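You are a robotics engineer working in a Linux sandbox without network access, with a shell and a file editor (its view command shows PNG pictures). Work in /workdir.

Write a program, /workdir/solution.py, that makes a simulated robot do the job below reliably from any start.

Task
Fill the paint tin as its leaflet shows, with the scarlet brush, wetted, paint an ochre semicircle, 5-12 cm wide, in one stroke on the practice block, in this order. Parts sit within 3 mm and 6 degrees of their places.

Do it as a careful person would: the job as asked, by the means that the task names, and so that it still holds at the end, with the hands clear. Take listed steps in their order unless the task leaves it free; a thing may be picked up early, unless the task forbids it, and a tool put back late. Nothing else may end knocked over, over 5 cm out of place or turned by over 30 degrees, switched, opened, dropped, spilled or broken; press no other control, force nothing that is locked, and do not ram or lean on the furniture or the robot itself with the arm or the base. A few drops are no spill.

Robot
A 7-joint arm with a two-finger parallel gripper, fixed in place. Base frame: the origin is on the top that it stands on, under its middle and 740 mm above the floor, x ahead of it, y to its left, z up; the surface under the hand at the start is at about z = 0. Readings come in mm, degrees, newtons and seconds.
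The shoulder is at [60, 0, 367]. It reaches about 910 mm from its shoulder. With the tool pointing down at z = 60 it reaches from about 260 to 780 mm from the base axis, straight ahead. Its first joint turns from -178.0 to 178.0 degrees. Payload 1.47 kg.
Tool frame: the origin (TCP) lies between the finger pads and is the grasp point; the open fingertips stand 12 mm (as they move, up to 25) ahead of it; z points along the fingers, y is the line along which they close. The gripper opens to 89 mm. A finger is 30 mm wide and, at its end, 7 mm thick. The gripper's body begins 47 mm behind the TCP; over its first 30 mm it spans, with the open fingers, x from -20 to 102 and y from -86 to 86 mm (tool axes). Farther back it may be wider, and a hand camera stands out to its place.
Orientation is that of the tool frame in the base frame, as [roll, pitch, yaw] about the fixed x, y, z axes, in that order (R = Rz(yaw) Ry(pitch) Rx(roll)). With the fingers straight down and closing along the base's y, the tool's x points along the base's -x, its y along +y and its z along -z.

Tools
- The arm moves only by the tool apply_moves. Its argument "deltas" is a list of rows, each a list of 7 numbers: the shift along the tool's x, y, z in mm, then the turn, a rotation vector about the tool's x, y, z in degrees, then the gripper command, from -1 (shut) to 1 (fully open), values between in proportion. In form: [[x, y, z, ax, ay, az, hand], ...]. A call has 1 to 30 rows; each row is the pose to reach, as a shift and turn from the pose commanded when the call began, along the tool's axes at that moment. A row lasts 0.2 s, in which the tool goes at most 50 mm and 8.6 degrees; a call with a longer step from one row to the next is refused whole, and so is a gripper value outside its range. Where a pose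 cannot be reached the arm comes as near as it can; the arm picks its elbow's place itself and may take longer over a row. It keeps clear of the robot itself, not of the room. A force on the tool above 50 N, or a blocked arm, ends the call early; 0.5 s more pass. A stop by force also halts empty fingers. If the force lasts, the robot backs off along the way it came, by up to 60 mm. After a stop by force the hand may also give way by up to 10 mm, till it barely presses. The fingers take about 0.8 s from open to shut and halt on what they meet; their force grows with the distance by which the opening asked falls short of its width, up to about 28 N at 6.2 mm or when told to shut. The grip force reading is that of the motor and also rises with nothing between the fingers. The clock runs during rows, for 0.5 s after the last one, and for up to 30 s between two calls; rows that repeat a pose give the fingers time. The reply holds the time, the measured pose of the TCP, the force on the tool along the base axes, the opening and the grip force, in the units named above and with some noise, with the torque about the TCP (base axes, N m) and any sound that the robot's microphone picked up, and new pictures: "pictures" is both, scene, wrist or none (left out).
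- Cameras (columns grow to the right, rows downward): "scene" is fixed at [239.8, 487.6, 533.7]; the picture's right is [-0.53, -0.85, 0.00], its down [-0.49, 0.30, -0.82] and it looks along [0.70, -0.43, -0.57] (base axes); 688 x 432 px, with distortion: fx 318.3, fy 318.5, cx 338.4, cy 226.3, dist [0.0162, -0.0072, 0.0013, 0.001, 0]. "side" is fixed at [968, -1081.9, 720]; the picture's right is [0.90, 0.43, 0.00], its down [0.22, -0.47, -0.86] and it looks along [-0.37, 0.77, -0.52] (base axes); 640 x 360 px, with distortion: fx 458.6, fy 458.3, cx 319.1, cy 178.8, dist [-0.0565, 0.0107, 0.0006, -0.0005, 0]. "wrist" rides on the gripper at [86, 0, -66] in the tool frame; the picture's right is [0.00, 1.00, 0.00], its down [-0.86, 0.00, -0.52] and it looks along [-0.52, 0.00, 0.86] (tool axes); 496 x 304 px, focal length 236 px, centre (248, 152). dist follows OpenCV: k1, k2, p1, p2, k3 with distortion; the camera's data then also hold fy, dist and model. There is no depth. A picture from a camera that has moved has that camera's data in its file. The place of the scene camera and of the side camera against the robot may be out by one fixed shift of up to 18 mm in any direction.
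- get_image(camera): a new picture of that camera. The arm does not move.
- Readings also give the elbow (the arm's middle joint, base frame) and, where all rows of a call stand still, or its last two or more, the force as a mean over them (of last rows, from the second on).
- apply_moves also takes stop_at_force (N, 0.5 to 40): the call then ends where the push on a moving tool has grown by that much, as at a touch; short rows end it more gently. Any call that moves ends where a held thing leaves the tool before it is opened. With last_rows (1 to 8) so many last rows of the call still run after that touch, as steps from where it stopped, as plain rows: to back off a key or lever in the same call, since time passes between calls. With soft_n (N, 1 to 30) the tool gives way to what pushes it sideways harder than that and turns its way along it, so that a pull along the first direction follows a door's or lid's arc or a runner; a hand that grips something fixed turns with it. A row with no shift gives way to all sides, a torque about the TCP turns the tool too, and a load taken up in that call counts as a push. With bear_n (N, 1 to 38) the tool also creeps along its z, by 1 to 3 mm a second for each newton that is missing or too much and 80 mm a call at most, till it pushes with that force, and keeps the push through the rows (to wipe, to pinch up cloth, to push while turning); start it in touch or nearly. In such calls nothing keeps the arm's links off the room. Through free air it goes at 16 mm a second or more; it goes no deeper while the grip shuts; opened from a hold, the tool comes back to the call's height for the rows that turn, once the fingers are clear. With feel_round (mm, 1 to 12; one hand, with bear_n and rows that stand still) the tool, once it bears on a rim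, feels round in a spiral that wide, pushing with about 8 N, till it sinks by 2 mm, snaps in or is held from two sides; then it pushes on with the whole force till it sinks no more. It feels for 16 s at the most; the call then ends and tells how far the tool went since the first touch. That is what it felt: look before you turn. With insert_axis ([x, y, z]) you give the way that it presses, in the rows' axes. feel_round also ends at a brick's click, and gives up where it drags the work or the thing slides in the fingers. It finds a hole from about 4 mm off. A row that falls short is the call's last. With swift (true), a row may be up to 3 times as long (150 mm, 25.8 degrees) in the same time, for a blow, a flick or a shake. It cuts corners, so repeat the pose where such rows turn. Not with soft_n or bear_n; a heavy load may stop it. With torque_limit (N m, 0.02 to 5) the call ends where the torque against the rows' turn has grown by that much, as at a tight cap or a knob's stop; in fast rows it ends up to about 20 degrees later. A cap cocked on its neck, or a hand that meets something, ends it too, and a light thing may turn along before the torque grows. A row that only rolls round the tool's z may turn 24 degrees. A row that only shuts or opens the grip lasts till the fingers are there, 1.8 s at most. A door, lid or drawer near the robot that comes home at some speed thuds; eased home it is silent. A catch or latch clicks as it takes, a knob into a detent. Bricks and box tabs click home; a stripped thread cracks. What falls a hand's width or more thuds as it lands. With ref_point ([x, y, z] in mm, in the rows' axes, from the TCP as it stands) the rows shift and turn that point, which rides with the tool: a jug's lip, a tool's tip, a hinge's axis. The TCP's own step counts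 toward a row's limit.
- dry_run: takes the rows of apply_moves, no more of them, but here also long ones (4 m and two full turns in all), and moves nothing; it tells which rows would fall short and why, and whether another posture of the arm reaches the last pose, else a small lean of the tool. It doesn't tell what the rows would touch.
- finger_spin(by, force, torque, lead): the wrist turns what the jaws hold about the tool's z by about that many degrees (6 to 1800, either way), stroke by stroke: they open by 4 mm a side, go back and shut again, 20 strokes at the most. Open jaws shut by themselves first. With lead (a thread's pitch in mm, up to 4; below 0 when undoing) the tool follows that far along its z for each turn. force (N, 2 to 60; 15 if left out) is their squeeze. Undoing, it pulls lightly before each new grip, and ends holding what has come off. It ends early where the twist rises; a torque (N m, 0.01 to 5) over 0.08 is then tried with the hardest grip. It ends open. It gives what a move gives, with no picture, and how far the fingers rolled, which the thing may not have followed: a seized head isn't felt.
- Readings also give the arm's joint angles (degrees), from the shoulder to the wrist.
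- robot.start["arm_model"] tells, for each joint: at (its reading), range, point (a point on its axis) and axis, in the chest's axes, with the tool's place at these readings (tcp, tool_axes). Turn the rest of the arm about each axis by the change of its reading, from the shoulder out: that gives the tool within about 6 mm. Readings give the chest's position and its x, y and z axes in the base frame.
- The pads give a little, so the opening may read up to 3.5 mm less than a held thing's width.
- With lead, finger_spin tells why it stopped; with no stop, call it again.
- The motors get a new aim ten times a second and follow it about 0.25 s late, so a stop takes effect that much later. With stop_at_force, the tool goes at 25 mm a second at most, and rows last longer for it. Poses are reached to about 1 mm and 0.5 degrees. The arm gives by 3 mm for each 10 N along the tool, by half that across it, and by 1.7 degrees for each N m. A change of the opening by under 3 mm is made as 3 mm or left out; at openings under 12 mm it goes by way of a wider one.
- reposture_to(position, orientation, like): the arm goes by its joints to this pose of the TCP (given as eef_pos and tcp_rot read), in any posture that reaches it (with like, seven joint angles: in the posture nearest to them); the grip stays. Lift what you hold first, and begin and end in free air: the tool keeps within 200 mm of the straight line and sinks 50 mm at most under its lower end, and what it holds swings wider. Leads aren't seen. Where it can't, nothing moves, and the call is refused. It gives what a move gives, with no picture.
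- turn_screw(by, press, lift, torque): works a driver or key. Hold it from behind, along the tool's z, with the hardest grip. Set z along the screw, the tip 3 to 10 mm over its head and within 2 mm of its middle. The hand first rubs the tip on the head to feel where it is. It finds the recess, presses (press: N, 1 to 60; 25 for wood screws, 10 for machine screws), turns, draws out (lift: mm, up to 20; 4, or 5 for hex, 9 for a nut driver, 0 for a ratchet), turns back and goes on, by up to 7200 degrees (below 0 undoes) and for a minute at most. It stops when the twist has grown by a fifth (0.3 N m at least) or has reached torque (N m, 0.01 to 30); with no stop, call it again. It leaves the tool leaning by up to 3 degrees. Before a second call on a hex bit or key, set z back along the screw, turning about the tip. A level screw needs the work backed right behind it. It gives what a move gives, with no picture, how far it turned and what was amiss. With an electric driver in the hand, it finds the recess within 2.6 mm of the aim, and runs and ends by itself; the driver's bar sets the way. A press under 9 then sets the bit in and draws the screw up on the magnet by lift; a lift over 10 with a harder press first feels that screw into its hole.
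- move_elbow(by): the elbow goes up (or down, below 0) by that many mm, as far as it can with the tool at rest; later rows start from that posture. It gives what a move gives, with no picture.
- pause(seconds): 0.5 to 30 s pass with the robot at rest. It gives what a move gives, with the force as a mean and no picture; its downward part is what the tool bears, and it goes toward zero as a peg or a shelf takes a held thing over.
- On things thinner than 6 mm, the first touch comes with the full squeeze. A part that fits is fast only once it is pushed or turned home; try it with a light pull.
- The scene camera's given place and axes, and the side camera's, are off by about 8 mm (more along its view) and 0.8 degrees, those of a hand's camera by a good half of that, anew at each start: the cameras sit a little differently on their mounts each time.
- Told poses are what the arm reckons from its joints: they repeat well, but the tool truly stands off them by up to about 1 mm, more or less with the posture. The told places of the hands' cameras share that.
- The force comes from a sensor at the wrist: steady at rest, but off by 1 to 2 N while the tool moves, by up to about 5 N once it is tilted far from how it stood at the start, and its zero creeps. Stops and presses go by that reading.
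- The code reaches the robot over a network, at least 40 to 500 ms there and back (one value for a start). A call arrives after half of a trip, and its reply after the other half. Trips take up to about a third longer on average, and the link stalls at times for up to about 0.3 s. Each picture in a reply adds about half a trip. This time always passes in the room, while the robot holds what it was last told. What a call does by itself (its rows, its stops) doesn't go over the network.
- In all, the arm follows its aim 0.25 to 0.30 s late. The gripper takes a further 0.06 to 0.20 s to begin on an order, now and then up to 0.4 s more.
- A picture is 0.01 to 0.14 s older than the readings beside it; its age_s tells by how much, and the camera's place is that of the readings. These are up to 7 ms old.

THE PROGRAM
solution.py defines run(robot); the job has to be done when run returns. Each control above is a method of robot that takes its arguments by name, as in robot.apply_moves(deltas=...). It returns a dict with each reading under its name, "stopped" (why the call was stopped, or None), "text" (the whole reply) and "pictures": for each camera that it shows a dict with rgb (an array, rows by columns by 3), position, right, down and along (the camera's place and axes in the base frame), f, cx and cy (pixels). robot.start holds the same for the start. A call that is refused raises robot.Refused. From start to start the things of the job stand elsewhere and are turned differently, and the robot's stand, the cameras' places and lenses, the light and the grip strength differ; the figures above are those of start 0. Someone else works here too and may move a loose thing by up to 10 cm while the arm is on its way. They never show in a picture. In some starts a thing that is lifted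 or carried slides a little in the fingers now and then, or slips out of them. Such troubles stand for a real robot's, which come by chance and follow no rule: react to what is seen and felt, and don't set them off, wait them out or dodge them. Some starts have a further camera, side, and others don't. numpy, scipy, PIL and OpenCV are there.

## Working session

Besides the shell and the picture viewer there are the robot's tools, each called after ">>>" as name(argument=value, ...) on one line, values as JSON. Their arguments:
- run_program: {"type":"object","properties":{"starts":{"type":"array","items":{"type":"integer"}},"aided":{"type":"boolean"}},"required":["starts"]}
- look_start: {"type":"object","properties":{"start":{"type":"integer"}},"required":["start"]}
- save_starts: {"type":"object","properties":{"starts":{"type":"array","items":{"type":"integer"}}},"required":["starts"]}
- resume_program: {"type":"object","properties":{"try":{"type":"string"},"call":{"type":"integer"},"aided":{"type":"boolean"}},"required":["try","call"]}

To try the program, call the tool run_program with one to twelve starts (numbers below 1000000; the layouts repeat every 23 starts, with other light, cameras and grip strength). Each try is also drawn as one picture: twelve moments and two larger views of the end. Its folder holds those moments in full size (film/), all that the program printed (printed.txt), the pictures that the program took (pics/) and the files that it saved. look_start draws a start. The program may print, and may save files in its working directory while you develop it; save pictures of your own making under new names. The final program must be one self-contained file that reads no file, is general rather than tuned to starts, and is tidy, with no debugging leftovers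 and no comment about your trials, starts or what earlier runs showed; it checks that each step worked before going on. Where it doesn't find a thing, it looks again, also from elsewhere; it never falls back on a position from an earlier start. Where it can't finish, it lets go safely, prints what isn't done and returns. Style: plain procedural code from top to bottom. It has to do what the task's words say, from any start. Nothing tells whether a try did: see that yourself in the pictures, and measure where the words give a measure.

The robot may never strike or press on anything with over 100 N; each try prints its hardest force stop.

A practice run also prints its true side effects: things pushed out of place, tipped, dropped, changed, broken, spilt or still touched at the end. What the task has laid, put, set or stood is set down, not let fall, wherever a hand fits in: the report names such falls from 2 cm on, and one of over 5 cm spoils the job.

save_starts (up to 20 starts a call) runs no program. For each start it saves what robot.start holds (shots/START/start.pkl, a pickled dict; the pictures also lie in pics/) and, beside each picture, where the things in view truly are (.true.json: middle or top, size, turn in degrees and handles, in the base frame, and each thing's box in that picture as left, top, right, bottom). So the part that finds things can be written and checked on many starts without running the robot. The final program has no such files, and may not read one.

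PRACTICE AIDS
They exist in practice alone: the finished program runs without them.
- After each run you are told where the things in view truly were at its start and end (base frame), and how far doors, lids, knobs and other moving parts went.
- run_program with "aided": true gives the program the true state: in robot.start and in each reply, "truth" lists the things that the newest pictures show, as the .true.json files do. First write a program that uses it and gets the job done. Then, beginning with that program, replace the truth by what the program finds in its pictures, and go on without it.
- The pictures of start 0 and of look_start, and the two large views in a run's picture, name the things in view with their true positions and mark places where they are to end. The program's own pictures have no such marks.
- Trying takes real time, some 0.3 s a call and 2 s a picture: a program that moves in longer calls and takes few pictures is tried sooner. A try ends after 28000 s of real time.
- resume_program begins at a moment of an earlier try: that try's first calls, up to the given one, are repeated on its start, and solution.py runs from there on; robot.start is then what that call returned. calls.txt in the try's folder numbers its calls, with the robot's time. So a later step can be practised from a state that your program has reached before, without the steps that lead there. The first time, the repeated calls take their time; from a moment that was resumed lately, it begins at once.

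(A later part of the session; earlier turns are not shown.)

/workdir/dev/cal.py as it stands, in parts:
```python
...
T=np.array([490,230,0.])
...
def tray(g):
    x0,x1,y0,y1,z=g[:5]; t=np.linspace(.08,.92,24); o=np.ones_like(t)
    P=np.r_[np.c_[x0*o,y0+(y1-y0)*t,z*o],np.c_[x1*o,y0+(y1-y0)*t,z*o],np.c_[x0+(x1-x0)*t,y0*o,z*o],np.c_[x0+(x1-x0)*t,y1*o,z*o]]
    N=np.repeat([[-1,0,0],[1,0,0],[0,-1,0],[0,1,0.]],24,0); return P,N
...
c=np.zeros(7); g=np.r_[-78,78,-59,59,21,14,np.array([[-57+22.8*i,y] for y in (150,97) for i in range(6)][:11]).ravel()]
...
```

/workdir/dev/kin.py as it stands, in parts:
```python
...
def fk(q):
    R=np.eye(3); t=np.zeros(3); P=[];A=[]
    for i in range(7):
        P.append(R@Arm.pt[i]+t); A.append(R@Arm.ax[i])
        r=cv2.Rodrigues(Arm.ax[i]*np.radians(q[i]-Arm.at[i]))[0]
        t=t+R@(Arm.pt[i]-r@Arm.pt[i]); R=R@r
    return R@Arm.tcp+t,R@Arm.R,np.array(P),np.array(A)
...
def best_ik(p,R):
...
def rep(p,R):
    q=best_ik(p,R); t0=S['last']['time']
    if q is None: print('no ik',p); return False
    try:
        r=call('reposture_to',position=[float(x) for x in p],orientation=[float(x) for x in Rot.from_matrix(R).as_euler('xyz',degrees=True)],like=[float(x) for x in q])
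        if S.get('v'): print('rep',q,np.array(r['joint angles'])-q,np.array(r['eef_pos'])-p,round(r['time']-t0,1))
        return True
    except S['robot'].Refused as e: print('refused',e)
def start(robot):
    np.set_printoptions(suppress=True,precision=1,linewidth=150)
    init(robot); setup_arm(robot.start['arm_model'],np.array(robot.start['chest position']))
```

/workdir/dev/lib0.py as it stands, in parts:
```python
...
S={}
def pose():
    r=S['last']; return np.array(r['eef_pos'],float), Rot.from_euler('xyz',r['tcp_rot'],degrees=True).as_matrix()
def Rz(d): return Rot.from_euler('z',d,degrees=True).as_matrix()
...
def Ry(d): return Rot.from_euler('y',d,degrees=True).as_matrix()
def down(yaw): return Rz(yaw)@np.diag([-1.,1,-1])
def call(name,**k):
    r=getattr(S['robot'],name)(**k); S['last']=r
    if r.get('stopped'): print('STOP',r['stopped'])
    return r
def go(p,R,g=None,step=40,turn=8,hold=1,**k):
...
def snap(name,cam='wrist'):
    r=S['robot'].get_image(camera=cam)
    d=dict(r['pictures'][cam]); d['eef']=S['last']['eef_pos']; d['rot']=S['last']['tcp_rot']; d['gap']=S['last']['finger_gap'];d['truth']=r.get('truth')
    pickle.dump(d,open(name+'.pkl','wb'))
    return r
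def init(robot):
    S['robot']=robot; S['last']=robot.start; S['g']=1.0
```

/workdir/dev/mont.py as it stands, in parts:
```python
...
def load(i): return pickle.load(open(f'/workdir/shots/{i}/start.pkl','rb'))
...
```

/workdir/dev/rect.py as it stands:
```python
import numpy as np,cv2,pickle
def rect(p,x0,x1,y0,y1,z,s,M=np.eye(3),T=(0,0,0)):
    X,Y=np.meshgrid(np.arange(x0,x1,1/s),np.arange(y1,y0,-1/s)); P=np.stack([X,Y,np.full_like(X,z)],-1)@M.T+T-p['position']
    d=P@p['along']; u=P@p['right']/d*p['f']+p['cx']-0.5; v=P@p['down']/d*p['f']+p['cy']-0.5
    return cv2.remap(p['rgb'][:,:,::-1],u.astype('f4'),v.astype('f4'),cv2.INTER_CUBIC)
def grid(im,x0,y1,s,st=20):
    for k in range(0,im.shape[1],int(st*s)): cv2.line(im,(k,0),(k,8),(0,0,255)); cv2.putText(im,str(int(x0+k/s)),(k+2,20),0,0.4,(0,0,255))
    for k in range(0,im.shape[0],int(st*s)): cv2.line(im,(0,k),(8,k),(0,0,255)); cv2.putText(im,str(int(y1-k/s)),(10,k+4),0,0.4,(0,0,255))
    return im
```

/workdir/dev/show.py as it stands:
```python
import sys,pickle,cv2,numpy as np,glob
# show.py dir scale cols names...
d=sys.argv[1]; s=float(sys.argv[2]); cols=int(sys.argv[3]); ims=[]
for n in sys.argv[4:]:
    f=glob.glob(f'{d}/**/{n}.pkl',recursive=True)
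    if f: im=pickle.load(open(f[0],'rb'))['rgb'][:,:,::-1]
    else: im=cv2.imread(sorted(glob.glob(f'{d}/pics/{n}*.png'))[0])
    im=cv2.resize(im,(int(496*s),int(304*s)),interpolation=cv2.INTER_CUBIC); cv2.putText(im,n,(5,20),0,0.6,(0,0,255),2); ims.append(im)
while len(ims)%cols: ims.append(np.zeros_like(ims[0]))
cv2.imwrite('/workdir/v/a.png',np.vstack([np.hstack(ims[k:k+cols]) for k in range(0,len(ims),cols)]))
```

View /workdir/v/a.png

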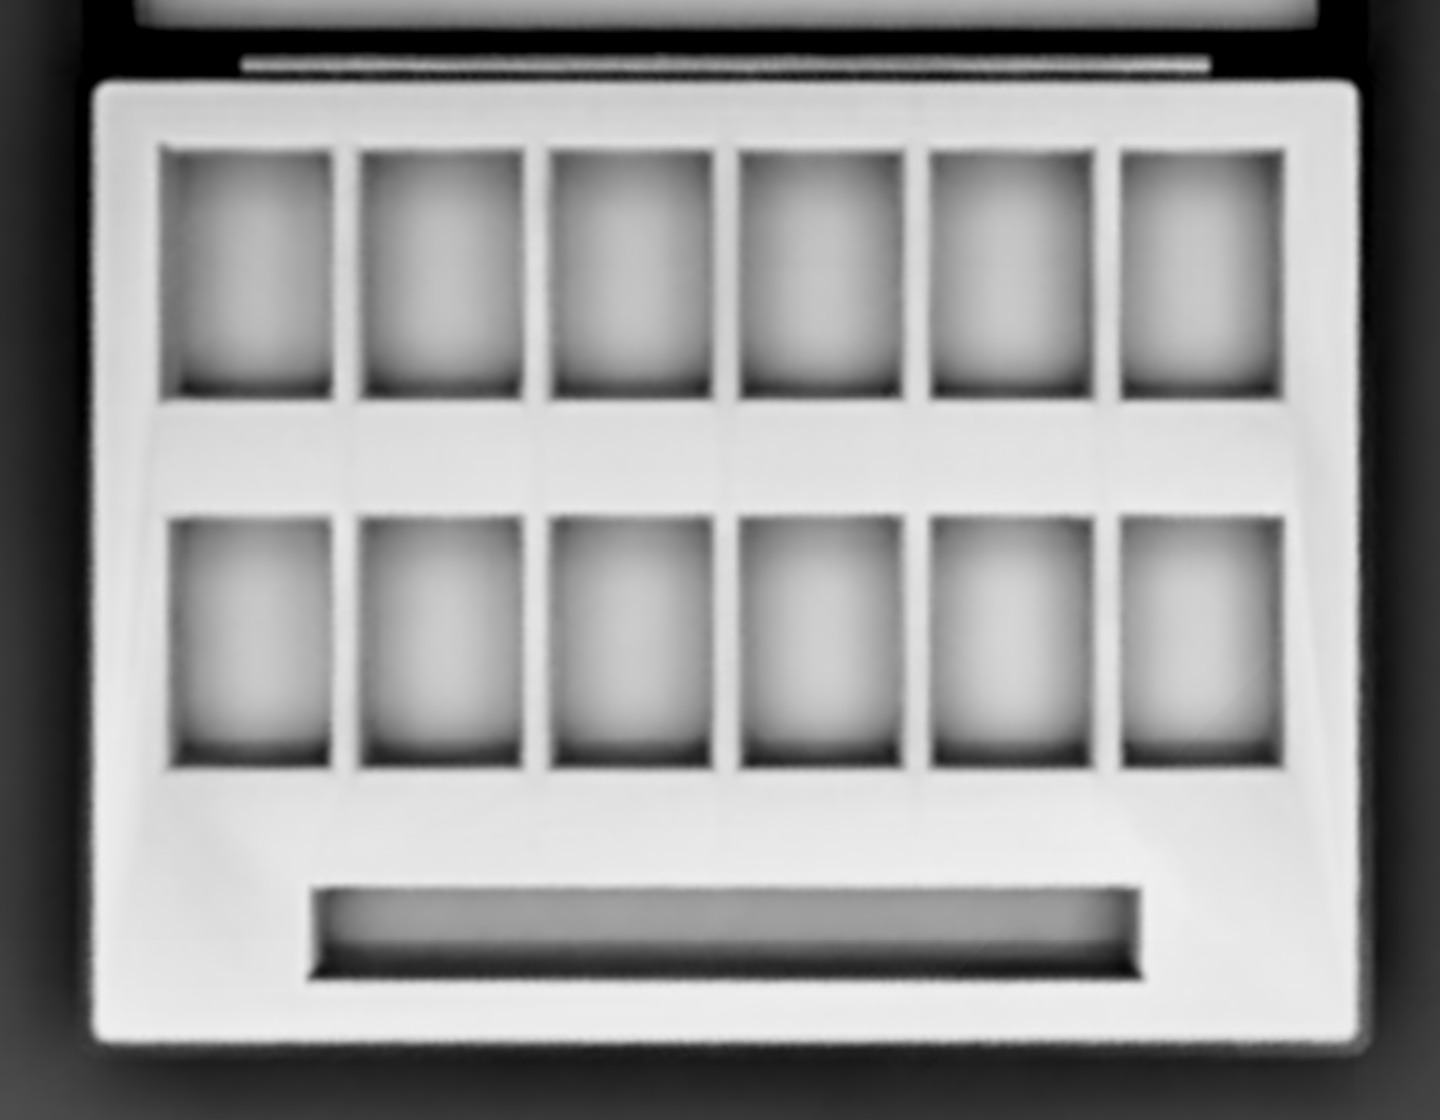

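```bash
cd /workdir
cat > dev/e5.py <<'E'
def G(gap): return gap/44.5-1
def touch(maxd,f=3,n=None,**k):
    p,R=pose(); d=R.T@np.array([0,0,-1.]); n=n or int(min(30,maxd/0.7))
    return call('apply_moves',deltas=[[*(float(x) for x in d*maxd*(i+1)/n),0,0,0,S['g']] for i in range(n)],stop_at_force=f,**k)
def grip(gap):
    S['g']=G(gap); return call('apply_moves',deltas=[[0,0,0,0,0,0,S['g']]]*2)
def tr(name):
    r=S['robot'].get_image(camera='wrist')
    return [t for t in r['truth'] if name in t['name']][0]
def info(s):
    r=S['last']; print(s,r['eef_pos'],r['wrist_force'],r['finger_gap'],r['grasp_force'],r.get('sound'),r['text'].split('chest axes')[-1][55:])
def pick_R(yaws,*ps):
    for y in yaws:
        if all(best_ik(p,down(y)) is not None for p in ps): return down(y)
def run(robot):
    start(robot)
    tt={t['name']:t for t in robot.start['truth']}
    tin=tt['studio paint tin']; TY=tin['yaw']; W=lambda x,y,z:np.array([*tin['centre'][:2],0])+Rz(TY)@[x,y,z]
    for k,(name,wx,wy,off,hold) in enumerate((('ochre',-35.7,36,(0,0),6.5),('orange',-11.9,36,(1.5,0),4),('red',11.9,36,(0,1.5),6.5),('turq',-35.7,-10,(2.5,0),6.5))):
        t=[v for n,v in tt.items() if name in n][0]; c=np.array(t['centre'],float); c[2]=23
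        R=pick_R((t['yaw'],t['yaw']+180),c+[0,0,20],c+[0,0,70])
        if name=='ochre': R=R@Ry(0)
        if R is None: print('no R'); continue
        rep(c+[0,0,90],R); grip(44); go(c+[0,0,70],R); t=tr(name); c[:2]=t['centre'][:2]
        go(c+[0,0,40],R); go(c+[0,0,25-hold],R,step=10); info('at'); grip(0); info('shut'); go(c+[0,0,90],R); info('up')
        R=down(TY+180); p=W(wx+off[0],wy+off[1],21+11+25-hold)
        rep(p+[0,0,40],R); go(p+[0,0,3],R); snap(f'h{k}'); print(tr(name))
        touch(12,4); info('down'); call('pause',seconds=0.5); info('rest'); print(tr(name)); grip(36); go(p+[0,0,40],R); snap(f'i{k}'); print(tr(name),tr('tin'))
    t=tt['travel brush tube']; c=np.array(t['centre'],float); R=down(TY+180)
    rep(c+[0,0,90],R); grip(30); snap('u0'); go(c+[0,0,23],R,step=15); grip(0); info('tube'); go(c+[0,0,80],R); snap('u1')
    p=W(0,-46.5,21+25); rep(p+[0,0,50],R); go(p+[0,0,8],R); snap('u2'); touch(12,3); info('down'); grip(15); go(p+[0,0,50],R); print(tr('tube')); snap('u3')
    # brush
    g=W(284,90,27); R=down(TY+180)@Ry(30)
    rep(g+[0,0,110],R); grip(40); snap('b0'); go(g-R@[0,0,60],R); go(g-R@[0,0,20],R,step=10); info('brush'); grip(0); info('shut'); snap('b1'); go(g-R@[0,0,20]+[0,0,60],R); snap('b2'); print(tr('scarlet'))
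    print(S['last']['joint angles'])
E
cat dev/lib0.py dev/kin.py dev/e5.py > solution.py
```

```text
(no output)
```

>>> run_program(starts=[0], aided=true)

```text
start 0: the program crashed; ended at 0 s after 0 calls; force stops 0; side effects: none; picture: runs/007_start0/film.png
truly, at the start (base frame, mm): studio paint tin middle [501.0, -149.0, 17.0], turned -45.0 degrees; lemon yellow whole pan middle [238.0, 6.0, 18.0], turned -120.0 degrees; yellow ochre whole pan middle [226.0, 84.0, 18.0], turned 141.0 degrees; orange whole pan middle [423.0, 45.0, 18.0], turned -73.0 degrees; cadmium red whole pan middle [348.0, 174.0, 18.0], turned 84.0 degrees; rose whole pan middle [233.0, -52.0, 6.0], turned 75.0 degrees; violet whole pan middle [253.0, -119.0, 6.0], turned -110.0 degrees; cobalt blue whole pan middle [371.0, 127.0, 18.0], turned -123.0 degrees; turquoise whole pan middle [346.0, -29.0, 18.0], turned -84.0 degrees; sap green whole pan middle [408.0, -73.0, 18.0], turned -130.0 degrees; burnt umber whole pan middle [418.0, -207.0, 6.0], turned 23.0 degrees; lamp black whole pan middle [482.0, -267.0, 6.0], turned -143.0 degrees; chinese white whole pan middle [644.0, 14.0, 18.0], turned 107.0 degrees; travel brush tube middle [468.0, 99.0, 24.0], turned -45.0 degrees; scarlet brush middle [759.0, -281.0, 27.0], turned 135.0 degrees; practice block middle [638.0, -302.0, 16.0], turned -45.0 degrees
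truly, at the end (base frame, mm): studio paint tin middle [501.0, -149.0, 17.0], turned -45.0 degrees; lemon yellow whole pan middle [238.0, 6.0, 18.0], turned -120.0 degrees; yellow ochre whole pan middle [226.0, 84.0, 18.0], turned 141.0 degrees; orange whole pan middle [423.0, 45.0, 18.0], turned -73.0 degrees; cadmium red whole pan middle [348.0, 174.0, 18.0], turned 84.0 degrees; rose whole pan middle [233.0, -52.0, 6.0], turned 75.0 degrees; violet whole pan middle [253.0, -119.0, 6.0], turned -110.0 degrees; cobalt blue whole pan middle [371.0, 127.0, 18.0], turned -123.0 degrees; turquoise whole pan middle [346.0, -29.0, 18.0], turned -84.0 degrees; sap green whole pan middle [408.0, -73.0, 18.0], turned -130.0 degrees; burnt umber whole pan middle [418.0, -207.0, 6.0], turned 23.0 degrees; lamp black whole pan middle [482.0, -267.0, 6.0], turned -143.0 degrees; chinese white whole pan middle [644.0, 14.0, 18.0], turned 107.0 degrees; travel brush tube middle [468.0, 99.0, 24.0], turned -45.0 degrees; scarlet brush middle [759.0, -281.0, 27.0], turned 135.0 degrees; practice block middle [638.0, -302.0, 16.0], turned -45.0 degrees
Traceback (most recent call last):
  File "solution.py", line 112, in run
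    if name=='ochre': R=R@Ry(0)
                        ~^~~~~~
ValueError: matmul: Input operand 0 does not have enough dimensions (has 0, gufunc core with signature (n?,k),(k,m?)->(n?,m?) requires 1)
```

```bash
cd /workdir; python3 - <<'E'
import sys; sys.path.insert(0,'dev')
from rect import *
from scipy.spatial.transform import Rotation as Rot
c,g=pickle.load(open('dev/cal1.pkl','rb'))
rows=[]
for z in (55,67):
    ims=[]
    for k in (0,2,5,6,8,14):
        v=pickle.load(open(f'runs/006_start1/t{k}.pkl','rb'))
        R=np.c_[v['right'],v['down'],v['along']]; v['position']=v['position']+R@c[:3]; R=R@Rot.from_rotvec(np.radians(c[3:6])).as_matrix(); v['right'],v['down'],v['along']=R.T
        ims.append(grid(rect(v,80,200,80,210,z,2.2,T=(490.6,229.8,0)),80,210,2.2))
    rows.append(np.hstack(ims))
cv2.imwrite('v/a.png',np.vstack(rows))
E
```

```text
(no output)
```

View /workdir/v/a.png

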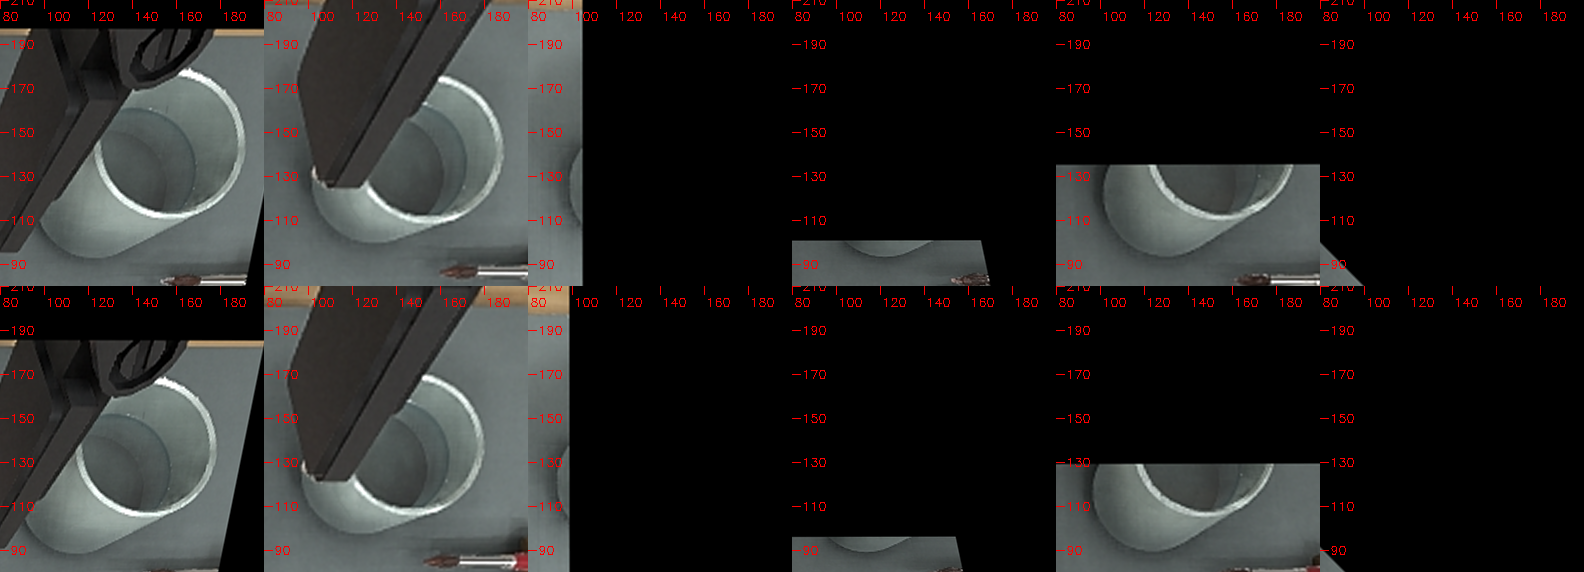

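```bash
cd /workdir
sed -i "s/(('ochre',-35.7/(('green',-35.7/; /if name=='ochre'/d" dev/e5.py
cat >> dev/e5.py <<'E'
    p0,R0=pose(); tip=R0.T@(W(175,90,25.5)+[0,0,60]-p0); print('tip',tip); Rg=R0; pg=p0
    def att(pt,inc,yaws):
        best=None
        for y in yaws:
            R=down(TY+180+y)@Ry(30+inc); q=best_ik(pt-R@tip,R)
            if q is None: continue
            P=fk(q)[2]; print(y,q,P[5])
            if P[5][2]>100 and best is None: best=R
        return best
    def tipgo(pt,R,**k): go(np.array(pt)-R@tip,R,**k)
    R=att(W(150,140,30),50,(0,-20,-40,20,-60,-80))
    if R is None: return
    rep(W(150,140,130)-R@tip,R); snap('w0','side'); tipgo(W(142,140,80),R); tipgo(W(142,140,28),R,step=10); info('dip'); snap('w1','side');snap('w1w'); call('pause',seconds=1); tipgo(W(142,140,130),R,step=20)
    R=att(W(-35.7,36,25),40,(0,-20,-40,20,-60,-80))
    rep(W(-35.7,36,130)-R@tip,R); tipgo(W(-35.7,36,35),R); touch(16,1.5,n=30); info('pan'); p,_=pose(); print('tip at',p+R@tip-W(-35.7,36,0)); snap('w2','side')
    z=(p+R@tip)[2]
    for k in range(3):
        tipgo(W(-35.7,42,z),R,step=4); info('rub'); tipgo(W(-35.7,30,z),R,step=4)
    tipgo(W(-35.7,36,100),R); snap('w3','side')
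    R=att(W(205,-10,20),40,(0,-20,-40,20,-60,-80))
    rep(W(140,-50,100)-R@tip,R); tipgo(W(140,-50,30),R); touch(20,1.5,n=30); info('paper'); p,_=pose(); z=(p+R@tip)[2]; print('z',z)
    for k,dz in enumerate((0,1,2,3,5)):
        tipgo(W(140+k*20,-50,z+10),R); tipgo(W(140+k*20,-50,z+dz),R,step=4); tipgo(W(140+k*20,30,z+dz),R,step=6); info(f'line{dz}'); tipgo(W(140+k*20,30,z+10),R)
    tipgo(W(205,0,100),R); rep(pg+[0,0,30],Rg); go(pg-[0,0,57],Rg); touch(6,2); info('rest'); grip(30); go(pg,Rg)
    R=down(TY+180); rep(W(150,-10,150),R); snap('e0'); rep(W(100,90,150),R); snap('e1')
E
cat dev/lib0.py dev/kin.py dev/e5.py > solution.py
```

```text
(no output)
```

>>> run_program(starts=[0], aided=true)

```text
start 0: the program ran to its end; ended at 255 s after 158 calls; force stops 0; side effects: none; picture: runs/008_start0/film.png
truly, at the start (base frame, mm): studio paint tin middle [501.0, -149.0, 17.0], turned -45.0 degrees; lemon yellow whole pan middle [238.0, 6.0, 18.0], turned -120.0 degrees; yellow ochre whole pan middle [226.0, 84.0, 18.0], turned 141.0 degrees; orange whole pan middle [423.0, 45.0, 18.0], turned -73.0 degrees; cadmium red whole pan middle [348.0, 174.0, 18.0], turned 84.0 degrees; rose whole pan middle [233.0, -52.0, 6.0], turned 75.0 degrees; violet whole pan middle [253.0, -119.0, 6.0], turned -110.0 degrees; cobalt blue whole pan middle [371.0, 127.0, 18.0], turned -123.0 degrees; turquoise whole pan middle [346.0, -29.0, 18.0], turned -84.0 degrees; sap green whole pan middle [408.0, -73.0, 18.0], turned -130.0 degrees; burnt umber whole pan middle [418.0, -207.0, 6.0], turned 23.0 degrees; lamp black whole pan middle [482.0, -267.0, 6.0], turned -143.0 degrees; chinese white whole pan middle [644.0, 14.0, 18.0], turned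 107.0 degrees; travel brush tube middle [468.0, 99.0, 24.0], turned -45.0 degrees; scarlet brush middle [759.0, -281.0, 27.0], turned 135.0 degrees; practice block middle [638.0, -302.0, 16.0], turned -45.0 degrees
truly, at the end (base frame, mm): studio paint tin middle [501.0, -149.0, 17.0], turned -45.0 degrees; lemon yellow whole pan middle [238.0, 6.0, 18.0], turned -120.0 degrees; yellow ochre whole pan middle [226.0, 84.0, 18.0], turned 141.0 degrees; orange whole pan middle [478.0, -15.0, 18.0], turned -73.0 degrees; cadmium red whole pan middle [535.0, -131.0, 22.0], turned 135.0 degrees; rose whole pan middle [233.0, -52.0, 6.0], turned 75.0 degrees; violet whole pan middle [253.0, -119.0, 6.0], turned -110.0 degrees; cobalt blue whole pan middle [371.0, 127.0, 18.0], turned -123.0 degrees; turquoise whole pan middle [471.0, -133.0, 24.0], turned 135.0 degrees; sap green whole pan middle [502.0, -98.0, 22.0], turned 135.0 degrees; burnt umber whole pan middle [418.0, -207.0, 6.0], turned 23.0 degrees; lamp black whole pan middle [482.0, -267.0, 6.0], turned -143.0 degrees; chinese white whole pan middle [644.0, 14.0, 18.0], turned 107.0 degrees; travel brush tube middle [470.0, -181.0, 21.0], turned -45.0 degrees; scarlet brush middle [759.0, -280.0, 27.0], turned 132.0 degrees; practice block middle [638.0, -302.0, 16.0], turned -45.0 degrees
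 moved
dip [721.6, -194.7, 115.2] [2.5, 0.5, -0.7] 9.7 28.0 None 
0 [  2.6  60.4   3.4 129.1  48.  -78.4   5.3] [359.3  34.9 116.2]
-20 [  2.4  63.3   9.6 115.4  72.8 -77.7  -4.3] [425.   80.9 116.1]
-40 [ 13.5  40.4  -7.8 122.2 -79.5  67.  160.6] [464.4  43.2 254.7]
20 [ -5.6  60.2   0.8 135.3  18.9 -84.9   4.6] [322.7 -20.7 116.1]
-60 [ 13.   45.6  -7.6 111.4 -58.9  75.9 155.7] [509.4  49.6 252.5]
-80 [  9.8  51.5  -6.5  98.7 -42.8  87.5 154.5] [558.5  38.9 251.9]
STOP stopped in row 22: the force on the tool changed by as much as was asked; the commanded pose now lies on the row's line, as far along as the tool got
pan [546.7, -143.3, 102.9] [2.8, 0.7, 0.7] 9.7 27.0 None topped in row 22: the force on the tool changed by as much as was asked; the commanded pose now lies on the row's line, as far along as the tool got
tip at [ 0.1 -1.  24.9]
rub [550.1, -137.4, 102.8] [2.9, 1.1, -0.4] 9.7 28.5 None 
rub [550.4, -137.8, 103.6] [2.8, 1.0, -0.6] 9.7 27.7 None 
rub [550.8, -138.4, 102.8] [2.3, 0.8, -0.3] 9.7 28.0 None 
0 [-19.4  71.2   0.9  90.1  30.9 -53.9 -10.9] [ 512.3 -152.9  112.2]
-20 [-17.6  80.3  10.1  66.8  62.4 -59.  -36.3] [ 600.4 -109.8  124.8]
-40 [ -6.3  60.8 -14.8  84.5 -85.3  52.5 141.6] [ 579.8 -157.3  238.4]
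20 [-28.6  69.4   0.   95.2  -4.1 -54.7   1.1] [ 462.2 -219.3  110.9]
-60 [ -5.9  69.  -13.7  68.8 -63.6  69.4 132.6] [ 624.8 -140.9  230.7]
-80 [ -9.7  89.8 -12.3  29.1 -49.6  95.8 122.9] [ 676.  -138.3  221.1]
STOP stopped in row 20: the force on the tool changed by as much as was asked; the commanded pose now lies on the row's line, as far along as the tool got
paper [610.6, -326.8, 96.0] [2.1, 0.8, -0.9] 9.7 27.9 None topped in row 20: the force on the tool changed by as much as was asked; the commanded pose now lies on the row's line, as far along as the tool got
z 18.043431989199064
line0 [666.8, -271.0, 96.8] [2.0, 1.3, -0.9] 9.7 28.1 None 
line1 [681.7, -284.7, 97.4] [2.9, 1.0, -1.0] 9.7 28.2 None 
line2 [695.2, -299.4, 97.8] [1.7, 1.4, -1.1] 9.7 27.9 None 
line3 [708.7, -313.8, 98.8] [2.2, 1.1, -0.7] 9.7 28.2 None 
line5 [724.0, -327.3, 100.7] [1.9, 1.2, -0.7] 9.7 27.7 None 
STOP stopped in row 3: the force on the tool changed by as much as was asked; the commanded pose now lies on the row's line, as far along as the tool got
rest [758.6, -279.0, 47.1] [0.5, 0.3, 0.0] 9.7 28.0 None topped in row 3: the force on the tool changed by as much as was asked; the commanded pose now lies on the row's line, as far along as the tool got
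```

```bash
cd /workdir; cut -c1-190 runs/008_start0/printed.txt | grep -v ^STOP | sed "s/'size': [^]]*\],//; s/None topped.*//" | head -48; python3 dev/show.py runs/008_start0 1.1 3 h0 i0 i3 u1 u3 b1 w1w e0 e1 w1 w2 w3
```

```text
at [408.2, -72.9, 41.5] [0.2, 0.3, 0.3] 44.3 0.1 None 
shut [408.1, -72.9, 41.6] [0.4, -0.1, 0.0] 30.0 27.9 None 
up [407.8, -73.7, 113.8] [0.2, 0.1, -0.2] 30.0 27.9 None 
{'name': 'sap green whole pan', 'centre': [502.0, -98.0, 29.0],  'yaw': 135.0, 'tilt': 0, 'foot_top_z': [24.0, 35.0]}
down [501.3, -97.8, 46.1] [0.0, -0.1, 0.8] 30.0 27.7 
rest [501.3, -97.9, 46.1] [0.1, 0.1, 1.0] 30.0 27.4 None 
{'name': 'sap green whole pan', 'centre': [501.0, -98.0, 22.0],  'yaw': 135.0, 'tilt': 0, 'foot_top_z': [16.0, 27.0]}
{'name': 'sap green whole pan', 'centre': [501.0, -98.0, 22.0],  'yaw': 135.0, 'tilt': 0, 'foot_top_z': [16.0, 27.0]} {'name': 'studio paint tin', 'centre': [501.0
at [423.2, 45.0, 43.5] [-0.1, -0.1, -0.1] 44.0 0.0 None 
shut [423.1, 45.1, 43.6] [-0.2, 0.0, 0.1] 0.0 23.0 None 
up [423.2, 45.3, 113.7] [0.5, -0.1, 0.1] 0.0 22.3 None 
{'name': 'orange whole pan', 'centre': [478.0, -15.0, 18.0],  'yaw': -73.0, 'tilt': 0, 'foot_top_z': [12.0, 23.0]}
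down [519.3, -115.8, 45.6] [-1.2, 0.2, 2.5] 0.0 22.3 None 
rest [519.4, -115.8, 45.6] [-1.0, 0.4, 2.3] 0.0 22.0 None 
{'name': 'orange whole pan', 'centre': [478.0, -15.0, 18.0],  'yaw': -73.0, 'tilt': 0, 'foot_top_z': [12.0, 23.0]}
{'name': 'orange whole pan', 'centre': [478.0, -15.0, 18.0],  'yaw': -73.0, 'tilt': 0, 'foot_top_z': [12.0, 23.0]} {'name': 'studio paint tin', 'centre': [501.0, -
at [348.5, 173.8, 41.3] [-0.1, 0.0, -0.4] 44.0 0.1 None 
shut [348.4, 173.7, 41.3] [0.0, 0.0, 0.0] 30.0 28.1 None 
up [347.4, 174.4, 112.4] [0.1, -0.1, 0.3] 30.0 27.7 None 
{'name': 'cadmium red whole pan', 'centre': [536.0, -131.0, 30.0],  'yaw': 135.0, 'tilt': 0, 'foot_top_z': [25.0, 36.0]}
down [535.2, -131.0, 46.1] [-1.3, -2.5, 1.1] 30.0 27.9 
rest [535.2, -131.0, 46.2] [-1.3, -2.3, 1.3] 30.0 27.5 None 
{'name': 'cadmium red whole pan', 'centre': [535.0, -131.0, 22.0],  'yaw': 135.0, 'tilt': 0, 'foot_top_z': [17.0, 28.0]}
{'name': 'cadmium red whole pan', 'centre': [535.0, -131.0, 22.0],  'yaw': 135.0, 'tilt': 0, 'foot_top_z': [16.0, 27.0]} {'name': 'studio paint tin', 'centre': [50
at [346.2, -29.2, 41.9] [0.6, -0.1, 0.0] 44.0 0.1 None 
shut [346.0, -29.3, 42.0] [0.3, 0.0, 0.3] 30.0 27.9 None 
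up [345.4, -28.4, 113.3] [0.4, -0.2, 0.1] 30.0 28.6 None 
{'name': 'turquoise whole pan', 'centre': [470.0, -133.0, 29.0],  'yaw': 135.0, 'tilt': 0, 'foot_top_z': [24.0, 35.0]}
down [471.0, -132.9, 50.9] [0.2, 0.0, 0.4] 30.0 27.8 
rest [471.1, -133.0, 50.9] [0.3, -0.1, 0.0] 30.0 27.2 None 
{'name': 'turquoise whole pan', 'centre': [471.0, -133.0, 27.0],  'yaw': 135.0, 'tilt': 0, 'foot_top_z': [21.0, 32.0]}
{'name': 'turquoise whole pan', 'centre': [471.0, -133.0, 24.0],  'yaw': 135.0, 'tilt': 19, 'foot_top_z': [16.0, 32.0]} {'name': 'studio paint tin', 'centre': [501
tube [468.1, 98.7, 46.7] [-0.6, -1.5, 0.8] 8.9 28.0 None 
down [468.5, -183.4, 46.0] [0.7, 0.0, 0.3] 8.9 27.6 
{'name': 'travel brush tube', 'centre': [470.0, -181.0, 20.0],  'yaw': -45.0, 'tilt': 27, 'foot_top_z': [14.0, 27.0]}
brush [758.6, -279.5, 44.4] [1.6, 1.2, -0.3] 40.0 0.1 None 
shut [758.7, -279.6, 44.4] [1.2, 0.9, -0.2] 9.7 27.8 None 
{'name': 'scarlet brush', 'centre': [760.0, -279.0, 87.0],  'yaw': 159.0, 'tilt': 91, 'foot_top_z': [80.0, 94.0]}
[-13.3, 58.7, -9.9, 76.4, -16.5, 19.3, 42.7]
tip [-94.9   0.9 -32.8]
0 [ -3.6  81.3   7.5  71.6  48.5 -65.9 -25.6] [584.1  13.6  93. ]
-20 [ 10.6  61.5 -15.6  86.2 -96.6  58.4 149.4] [594.5  -6.2 225.1]
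-40 [ 11.4  71.  -15.3  68.5 -72.4  72.7 136.1] [638.3  23.5 214.5]
20 [ -8.4  74.7   1.3  89.2  18.6 -65.   -6.3] [522.  -60.   86.2]
refused it found no way there; nothing moved
dip [721.6, -194.7, 115.2] [2.5, 0.5, -0.7] 9.7 28.0 None 
0 [  2.6  60.4   3.4 129.1  48.  -78.4   5.3] [359.3  34.9 116.2]
-20 [  2.4  63.3   9.6 115.4  72.8 -77.7  -4.3] [425.   80.9 116.1]
```

View /workdir/v/a.png

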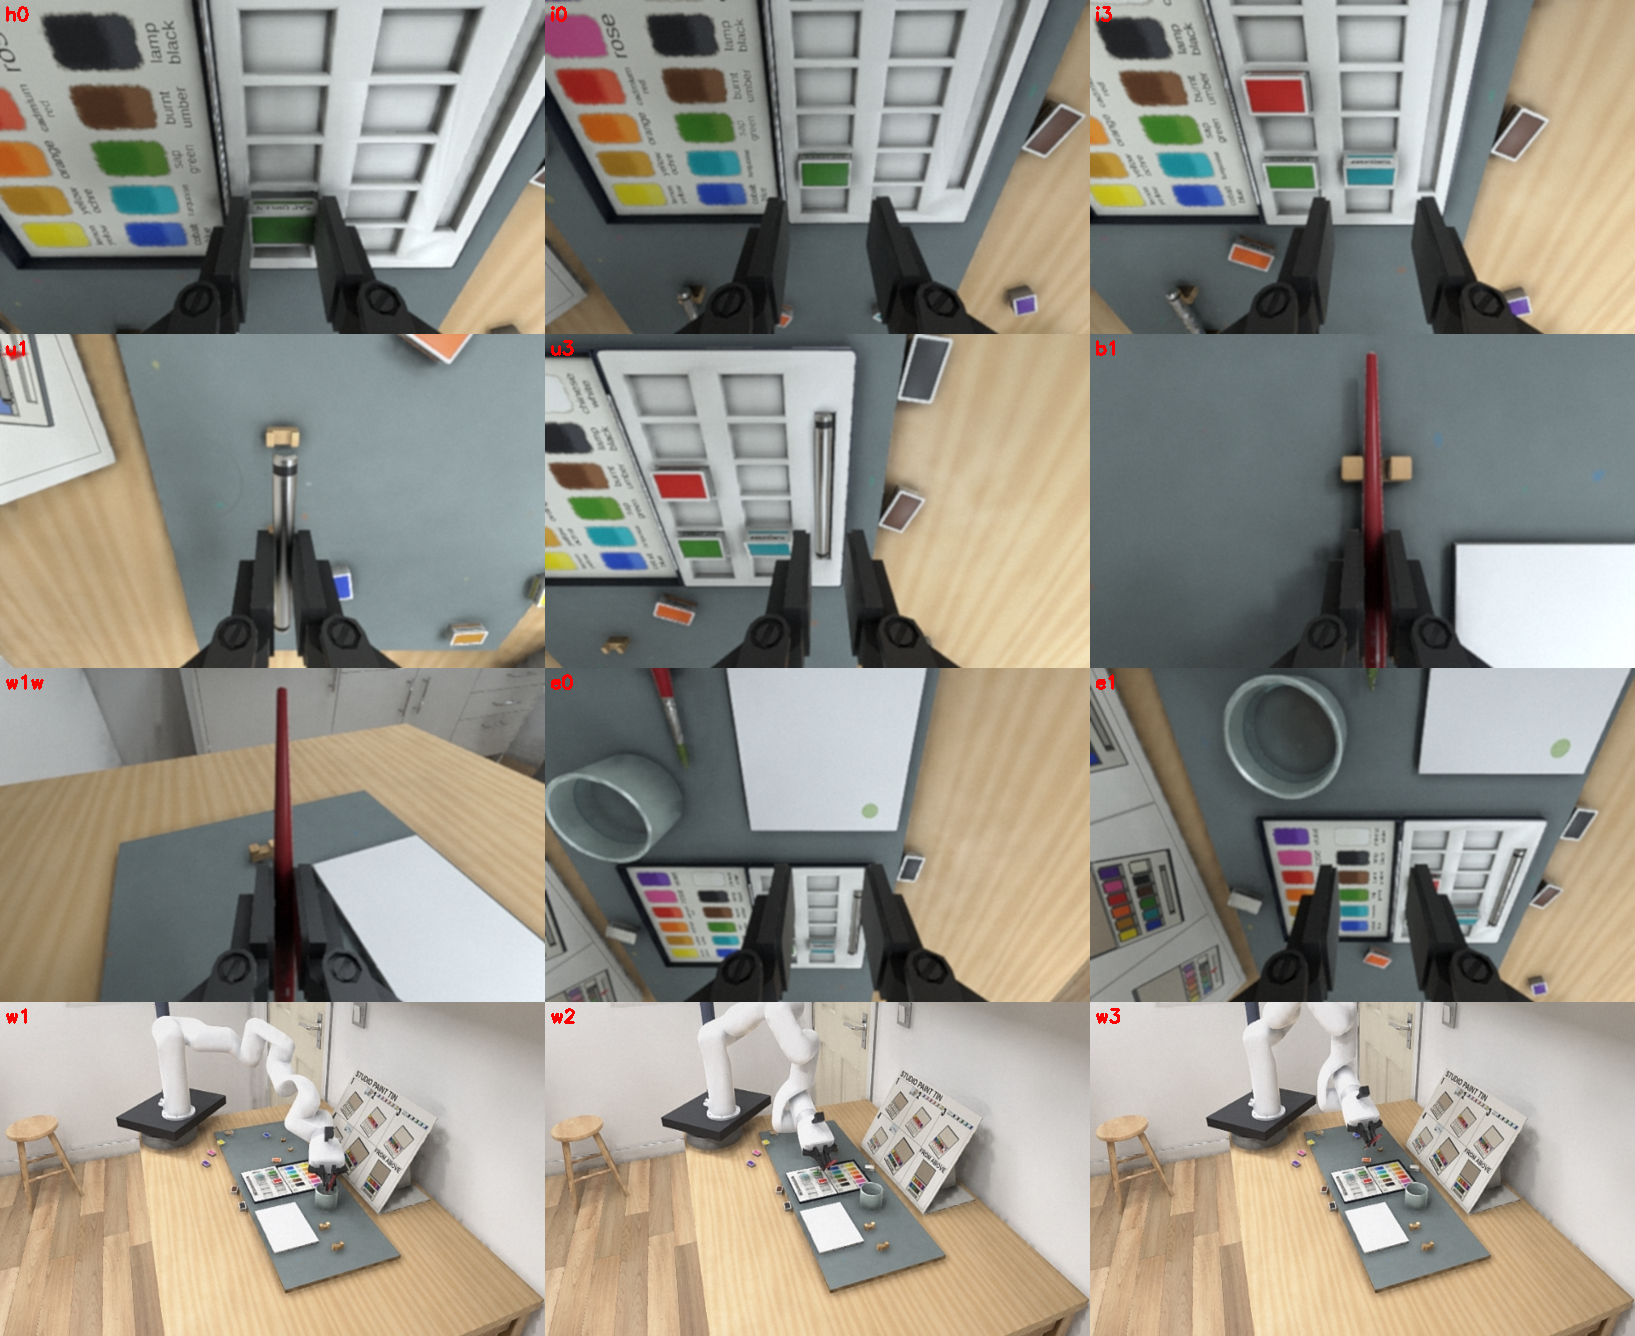

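```bash
cd /workdir
grep -n "reposture\|get_image" runs/008_start0/calls.txt | tail -12
cat > dev/e6.py <<'E'
def G(gap): return gap/44.5-1
def run(robot):
    init(robot); S['g']=-1; np.set_printoptions(suppress=True,precision=2,linewidth=150)
    W=lambda x,y,z:np.array([501,-149,0])+Rz(-45)@[x,y,z]
    tip=np.array([-94.9,0.9,-32.8]); p,R=pose(); R=down(135)@Ry(70)
    def tipgo(pt,**k): return go(np.array(pt)-R@tip,R,**k)
    def tz(): p,Q=pose(); return (p+Q@tip)[2]
    def f(s): r=call('pause',seconds=0.5); print(s,round(tz(),2),r['wrist_force'],r['ft_torque'])
    tipgo(W(140,-50,30)); f('free')
    for z in (24,22,21,20,19,18,17,16,15,14,15,16,17,18,19,20,22):
        tipgo(W(140,-50,z),hold=2); f(z)
    for k,z in enumerate((19,18,17,16)):
        x=160+k*16
        tipgo(W(x,-50,28)); tipgo(W(x,-50,z),step=3); f('down'); r=tipgo(W(x,30,z),step=5); print(r['wrist_force']); f(f'line{z}'); tipgo(W(x,30,28))
    for k,b in enumerate((1,2)):
        x=235+k*20
        tipgo(W(x,-50,28)); tipgo(W(x,-50,20),step=3)
        d=R.T@Rz(-45)@[0,80,0]
        try:
            r=call('apply_moves',deltas=[[0,0,0,0,0,0,-1]]*5+[[*(float(v) for v in d*i/20),0,0,0,-1] for i in range(1,21)],bear_n=b,insert_axis=[float(v) for v in R.T@[0,0,-1]])
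            print(r['text'][-200:]); f(f'bear{b}')
        except robot.Refused as e: print(e)
        p,_=pose(); go(p+[0,0,15],R)
    tipgo(W(205,0,100)); go(W(200,-10,170),down(135)@Ry(-10)); snap('e0');  go(W(200,20,170),down(135)@Ry(-10)); snap('e1')
E
cat dev/lib0.py dev/e6.py > solution.py
```

```text
106:106 154.8 s get_image
109:109 160.2 s get_image
110:110 160.7 s get_image
113:113 169.2 s reposture_to
116:116 176.5 s get_image
124:124 188.8 s get_image
125:125 190.8 s reposture_to
149:149 244.1 s reposture_to
154:154 252.6 s reposture_to
155:155 252.9 s get_image
156:156 254.4 s reposture_to
157:157 254.8 s get_image
```

>>> resume_program(try="008_start0", call=125)

```text
start 0: the program ran to its end; ended at 316 s after 75 calls; force stops 0; side effects: none; picture: runs/009_start0/film.png
truly, at the start (base frame, mm): studio paint tin middle [501.0, -149.0, 17.0], turned -45.0 degrees; lemon yellow whole pan middle [238.0, 6.0, 18.0], turned -120.0 degrees; yellow ochre whole pan middle [226.0, 84.0, 18.0], turned 141.0 degrees; orange whole pan middle [423.0, 45.0, 18.0], turned -73.0 degrees; cadmium red whole pan middle [348.0, 174.0, 18.0], turned 84.0 degrees; rose whole pan middle [233.0, -52.0, 6.0], turned 75.0 degrees; violet whole pan middle [253.0, -119.0, 6.0], turned -110.0 degrees; cobalt blue whole pan middle [371.0, 127.0, 18.0], turned -123.0 degrees; turquoise whole pan middle [346.0, -29.0, 18.0], turned -84.0 degrees; sap green whole pan middle [408.0, -73.0, 18.0], turned -130.0 degrees; burnt umber whole pan middle [418.0, -207.0, 6.0], turned 23.0 degrees; lamp black whole pan middle [482.0, -267.0, 6.0], turned -143.0 degrees; chinese white whole pan middle [644.0, 14.0, 18.0], turned 107.0 degrees; travel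 brush tube middle [468.0, 99.0, 24.0], turned -45.0 degrees; scarlet brush middle [759.0, -281.0, 27.0], turned 135.0 degrees; practice block middle [638.0, -302.0, 16.0], turned -45.0 degrees
truly, at the end (base frame, mm): studio paint tin middle [501.0, -149.0, 17.0], turned -45.0 degrees; lemon yellow whole pan middle [238.0, 6.0, 18.0], turned -120.0 degrees; yellow ochre whole pan middle [226.0, 84.0, 18.0], turned 141.0 degrees; orange whole pan middle [478.0, -15.0, 18.0], turned -73.0 degrees; cadmium red whole pan middle [535.0, -131.0, 22.0], turned 135.0 degrees; rose whole pan middle [233.0, -52.0, 6.0], turned 75.0 degrees; violet whole pan middle [253.0, -119.0, 6.0], turned -110.0 degrees; cobalt blue whole pan middle [371.0, 127.0, 18.0], turned -123.0 degrees; turquoise whole pan middle [471.0, -133.0, 24.0], turned 135.0 degrees; sap green whole pan middle [501.0, -98.0, 22.0], turned 135.0 degrees; burnt umber whole pan middle [418.0, -207.0, 6.0], turned 23.0 degrees; lamp black whole pan middle [482.0, -267.0, 6.0], turned -143.0 degrees; chinese white whole pan middle [644.0, 14.0, 18.0], turned 107.0 degrees; travel brush tube middle [470.0, -181.0, 20.0], turned -45.0 degrees; scarlet brush middle [650.0, -270.0, 157.0], turned 130.0 degrees; practice block middle [638.0, -301.0, 16.0], turned -45.0 degrees
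free 29.74 [2.4, 0.4, -0.4] [-0.07, 0.08, -0.29]
24 24.43 [2.3, 1.0, -0.6] [-0.12, 0.06, -0.34]
22 21.54 [2.7, 1.2, -0.7] [-0.14, 0.07, -0.4]
21 21.33 [2.3, 1.1, -0.3] [-0.1, 0.09, -0.35]
20 19.74 [2.1, 0.6, -0.8] [-0.12, 0.03, -0.29]
19 18.89 [2.4, 1.2, -0.8] [-0.15, 0.05, -0.37]
18 18.23 [2.7, 1.1, -0.9] [-0.16, 0.05, -0.41]
17 17.34 [2.1, 0.8, -1.2] [-0.18, -0.01, -0.31]
16 16.85 [2.8, 2.0, 2.5] [0.05, 0.13, -0.43]
15 16.05 [3.2, 1.2, 2.7] [0.01, 0.12, -0.41]
14 14.33 [4.1, 0.6, 3.2] [-0.03, 0.07, -0.43]
15 14.13 [3.6, 0.8, 3.3] [-0.04, 0.12, -0.43]
16 14.13 [1.6, 1.3, 0.0] [-0.1, 0.09, -0.31]
17 17.43 [2.4, 1.5, -0.8] [-0.17, 0.04, -0.4]
18 17.33 [2.2, 1.4, -0.9] [-0.18, 0.02, -0.38]
19 19.43 [2.2, 1.0, -1.1] [-0.18, 0.0, -0.34]
20 19.83 [2.0, 1.0, -0.9] [-0.15, 0.01, -0.31]
22 22.39 [2.4, 1.0, -1.2] [-0.19, 0.0, -0.36]
down 19.13 [2.5, 1.2, -0.7] [-0.14, 0.06, -0.38]
[1.7, 1.0, -0.6]
line19 18.63 [1.7, 0.8, -0.7] [-0.12, 0.02, -0.27]
down 18.13 [2.2, 1.1, -0.7] [-0.14, 0.04, -0.35]
[2.1, 1.1, -1.1]
line18 17.35 [1.9, 0.9, -1.2] [-0.18, -0.03, -0.3]
down 16.85 [2.3, 1.7, -1.1] [-0.21, 0.01, -0.41]
[2.0, 1.5, -0.7]
line17 16.74 [2.0, 1.5, -0.7] [-0.17, 0.02, -0.37]
down 15.85 [2.8, 1.2, -1.2] [-0.19, 0.03, -0.41]
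[2.1, 1.3, -1.1]
line16 15.9 [2.0, 1.3, -1.2] [-0.2, -0.02, -0.35]
-44.6, -14.7]
elbow: [349.9, -69.1, 369.1]
joints allow a turn about the tool's z of: [270.0, -320.0]
chest position: [0.0, -0.2, 366.9]
chest axes: [[1.0, 0.0, 0.0], [0.0, 1.0, 0.0], [0.0, 0.0, 1.0]]
bear1 7.17 [2.1, 0.5, 0.7] [-0.12, 0.13, -0.31]
-40.2, -16.3]
elbow: [348.0, -68.1, 338.0]
joints allow a turn about the tool's z of: [270.0, -330.0]
chest position: [0.0, -0.2, 366.9]
chest axes: [[1.0, 0.0, 0.0], [0.0, 1.0, 0.0], [0.0, 0.0, 1.0]]
bear2 -3.27 [2.3, 1.1, -0.6] [-0.16, 0.05, -0.36]
```

```bash
cd /workdir; python3 dev/show.py runs/009_start0 1.6 2 e0 e1
```

```text
(no output)
```

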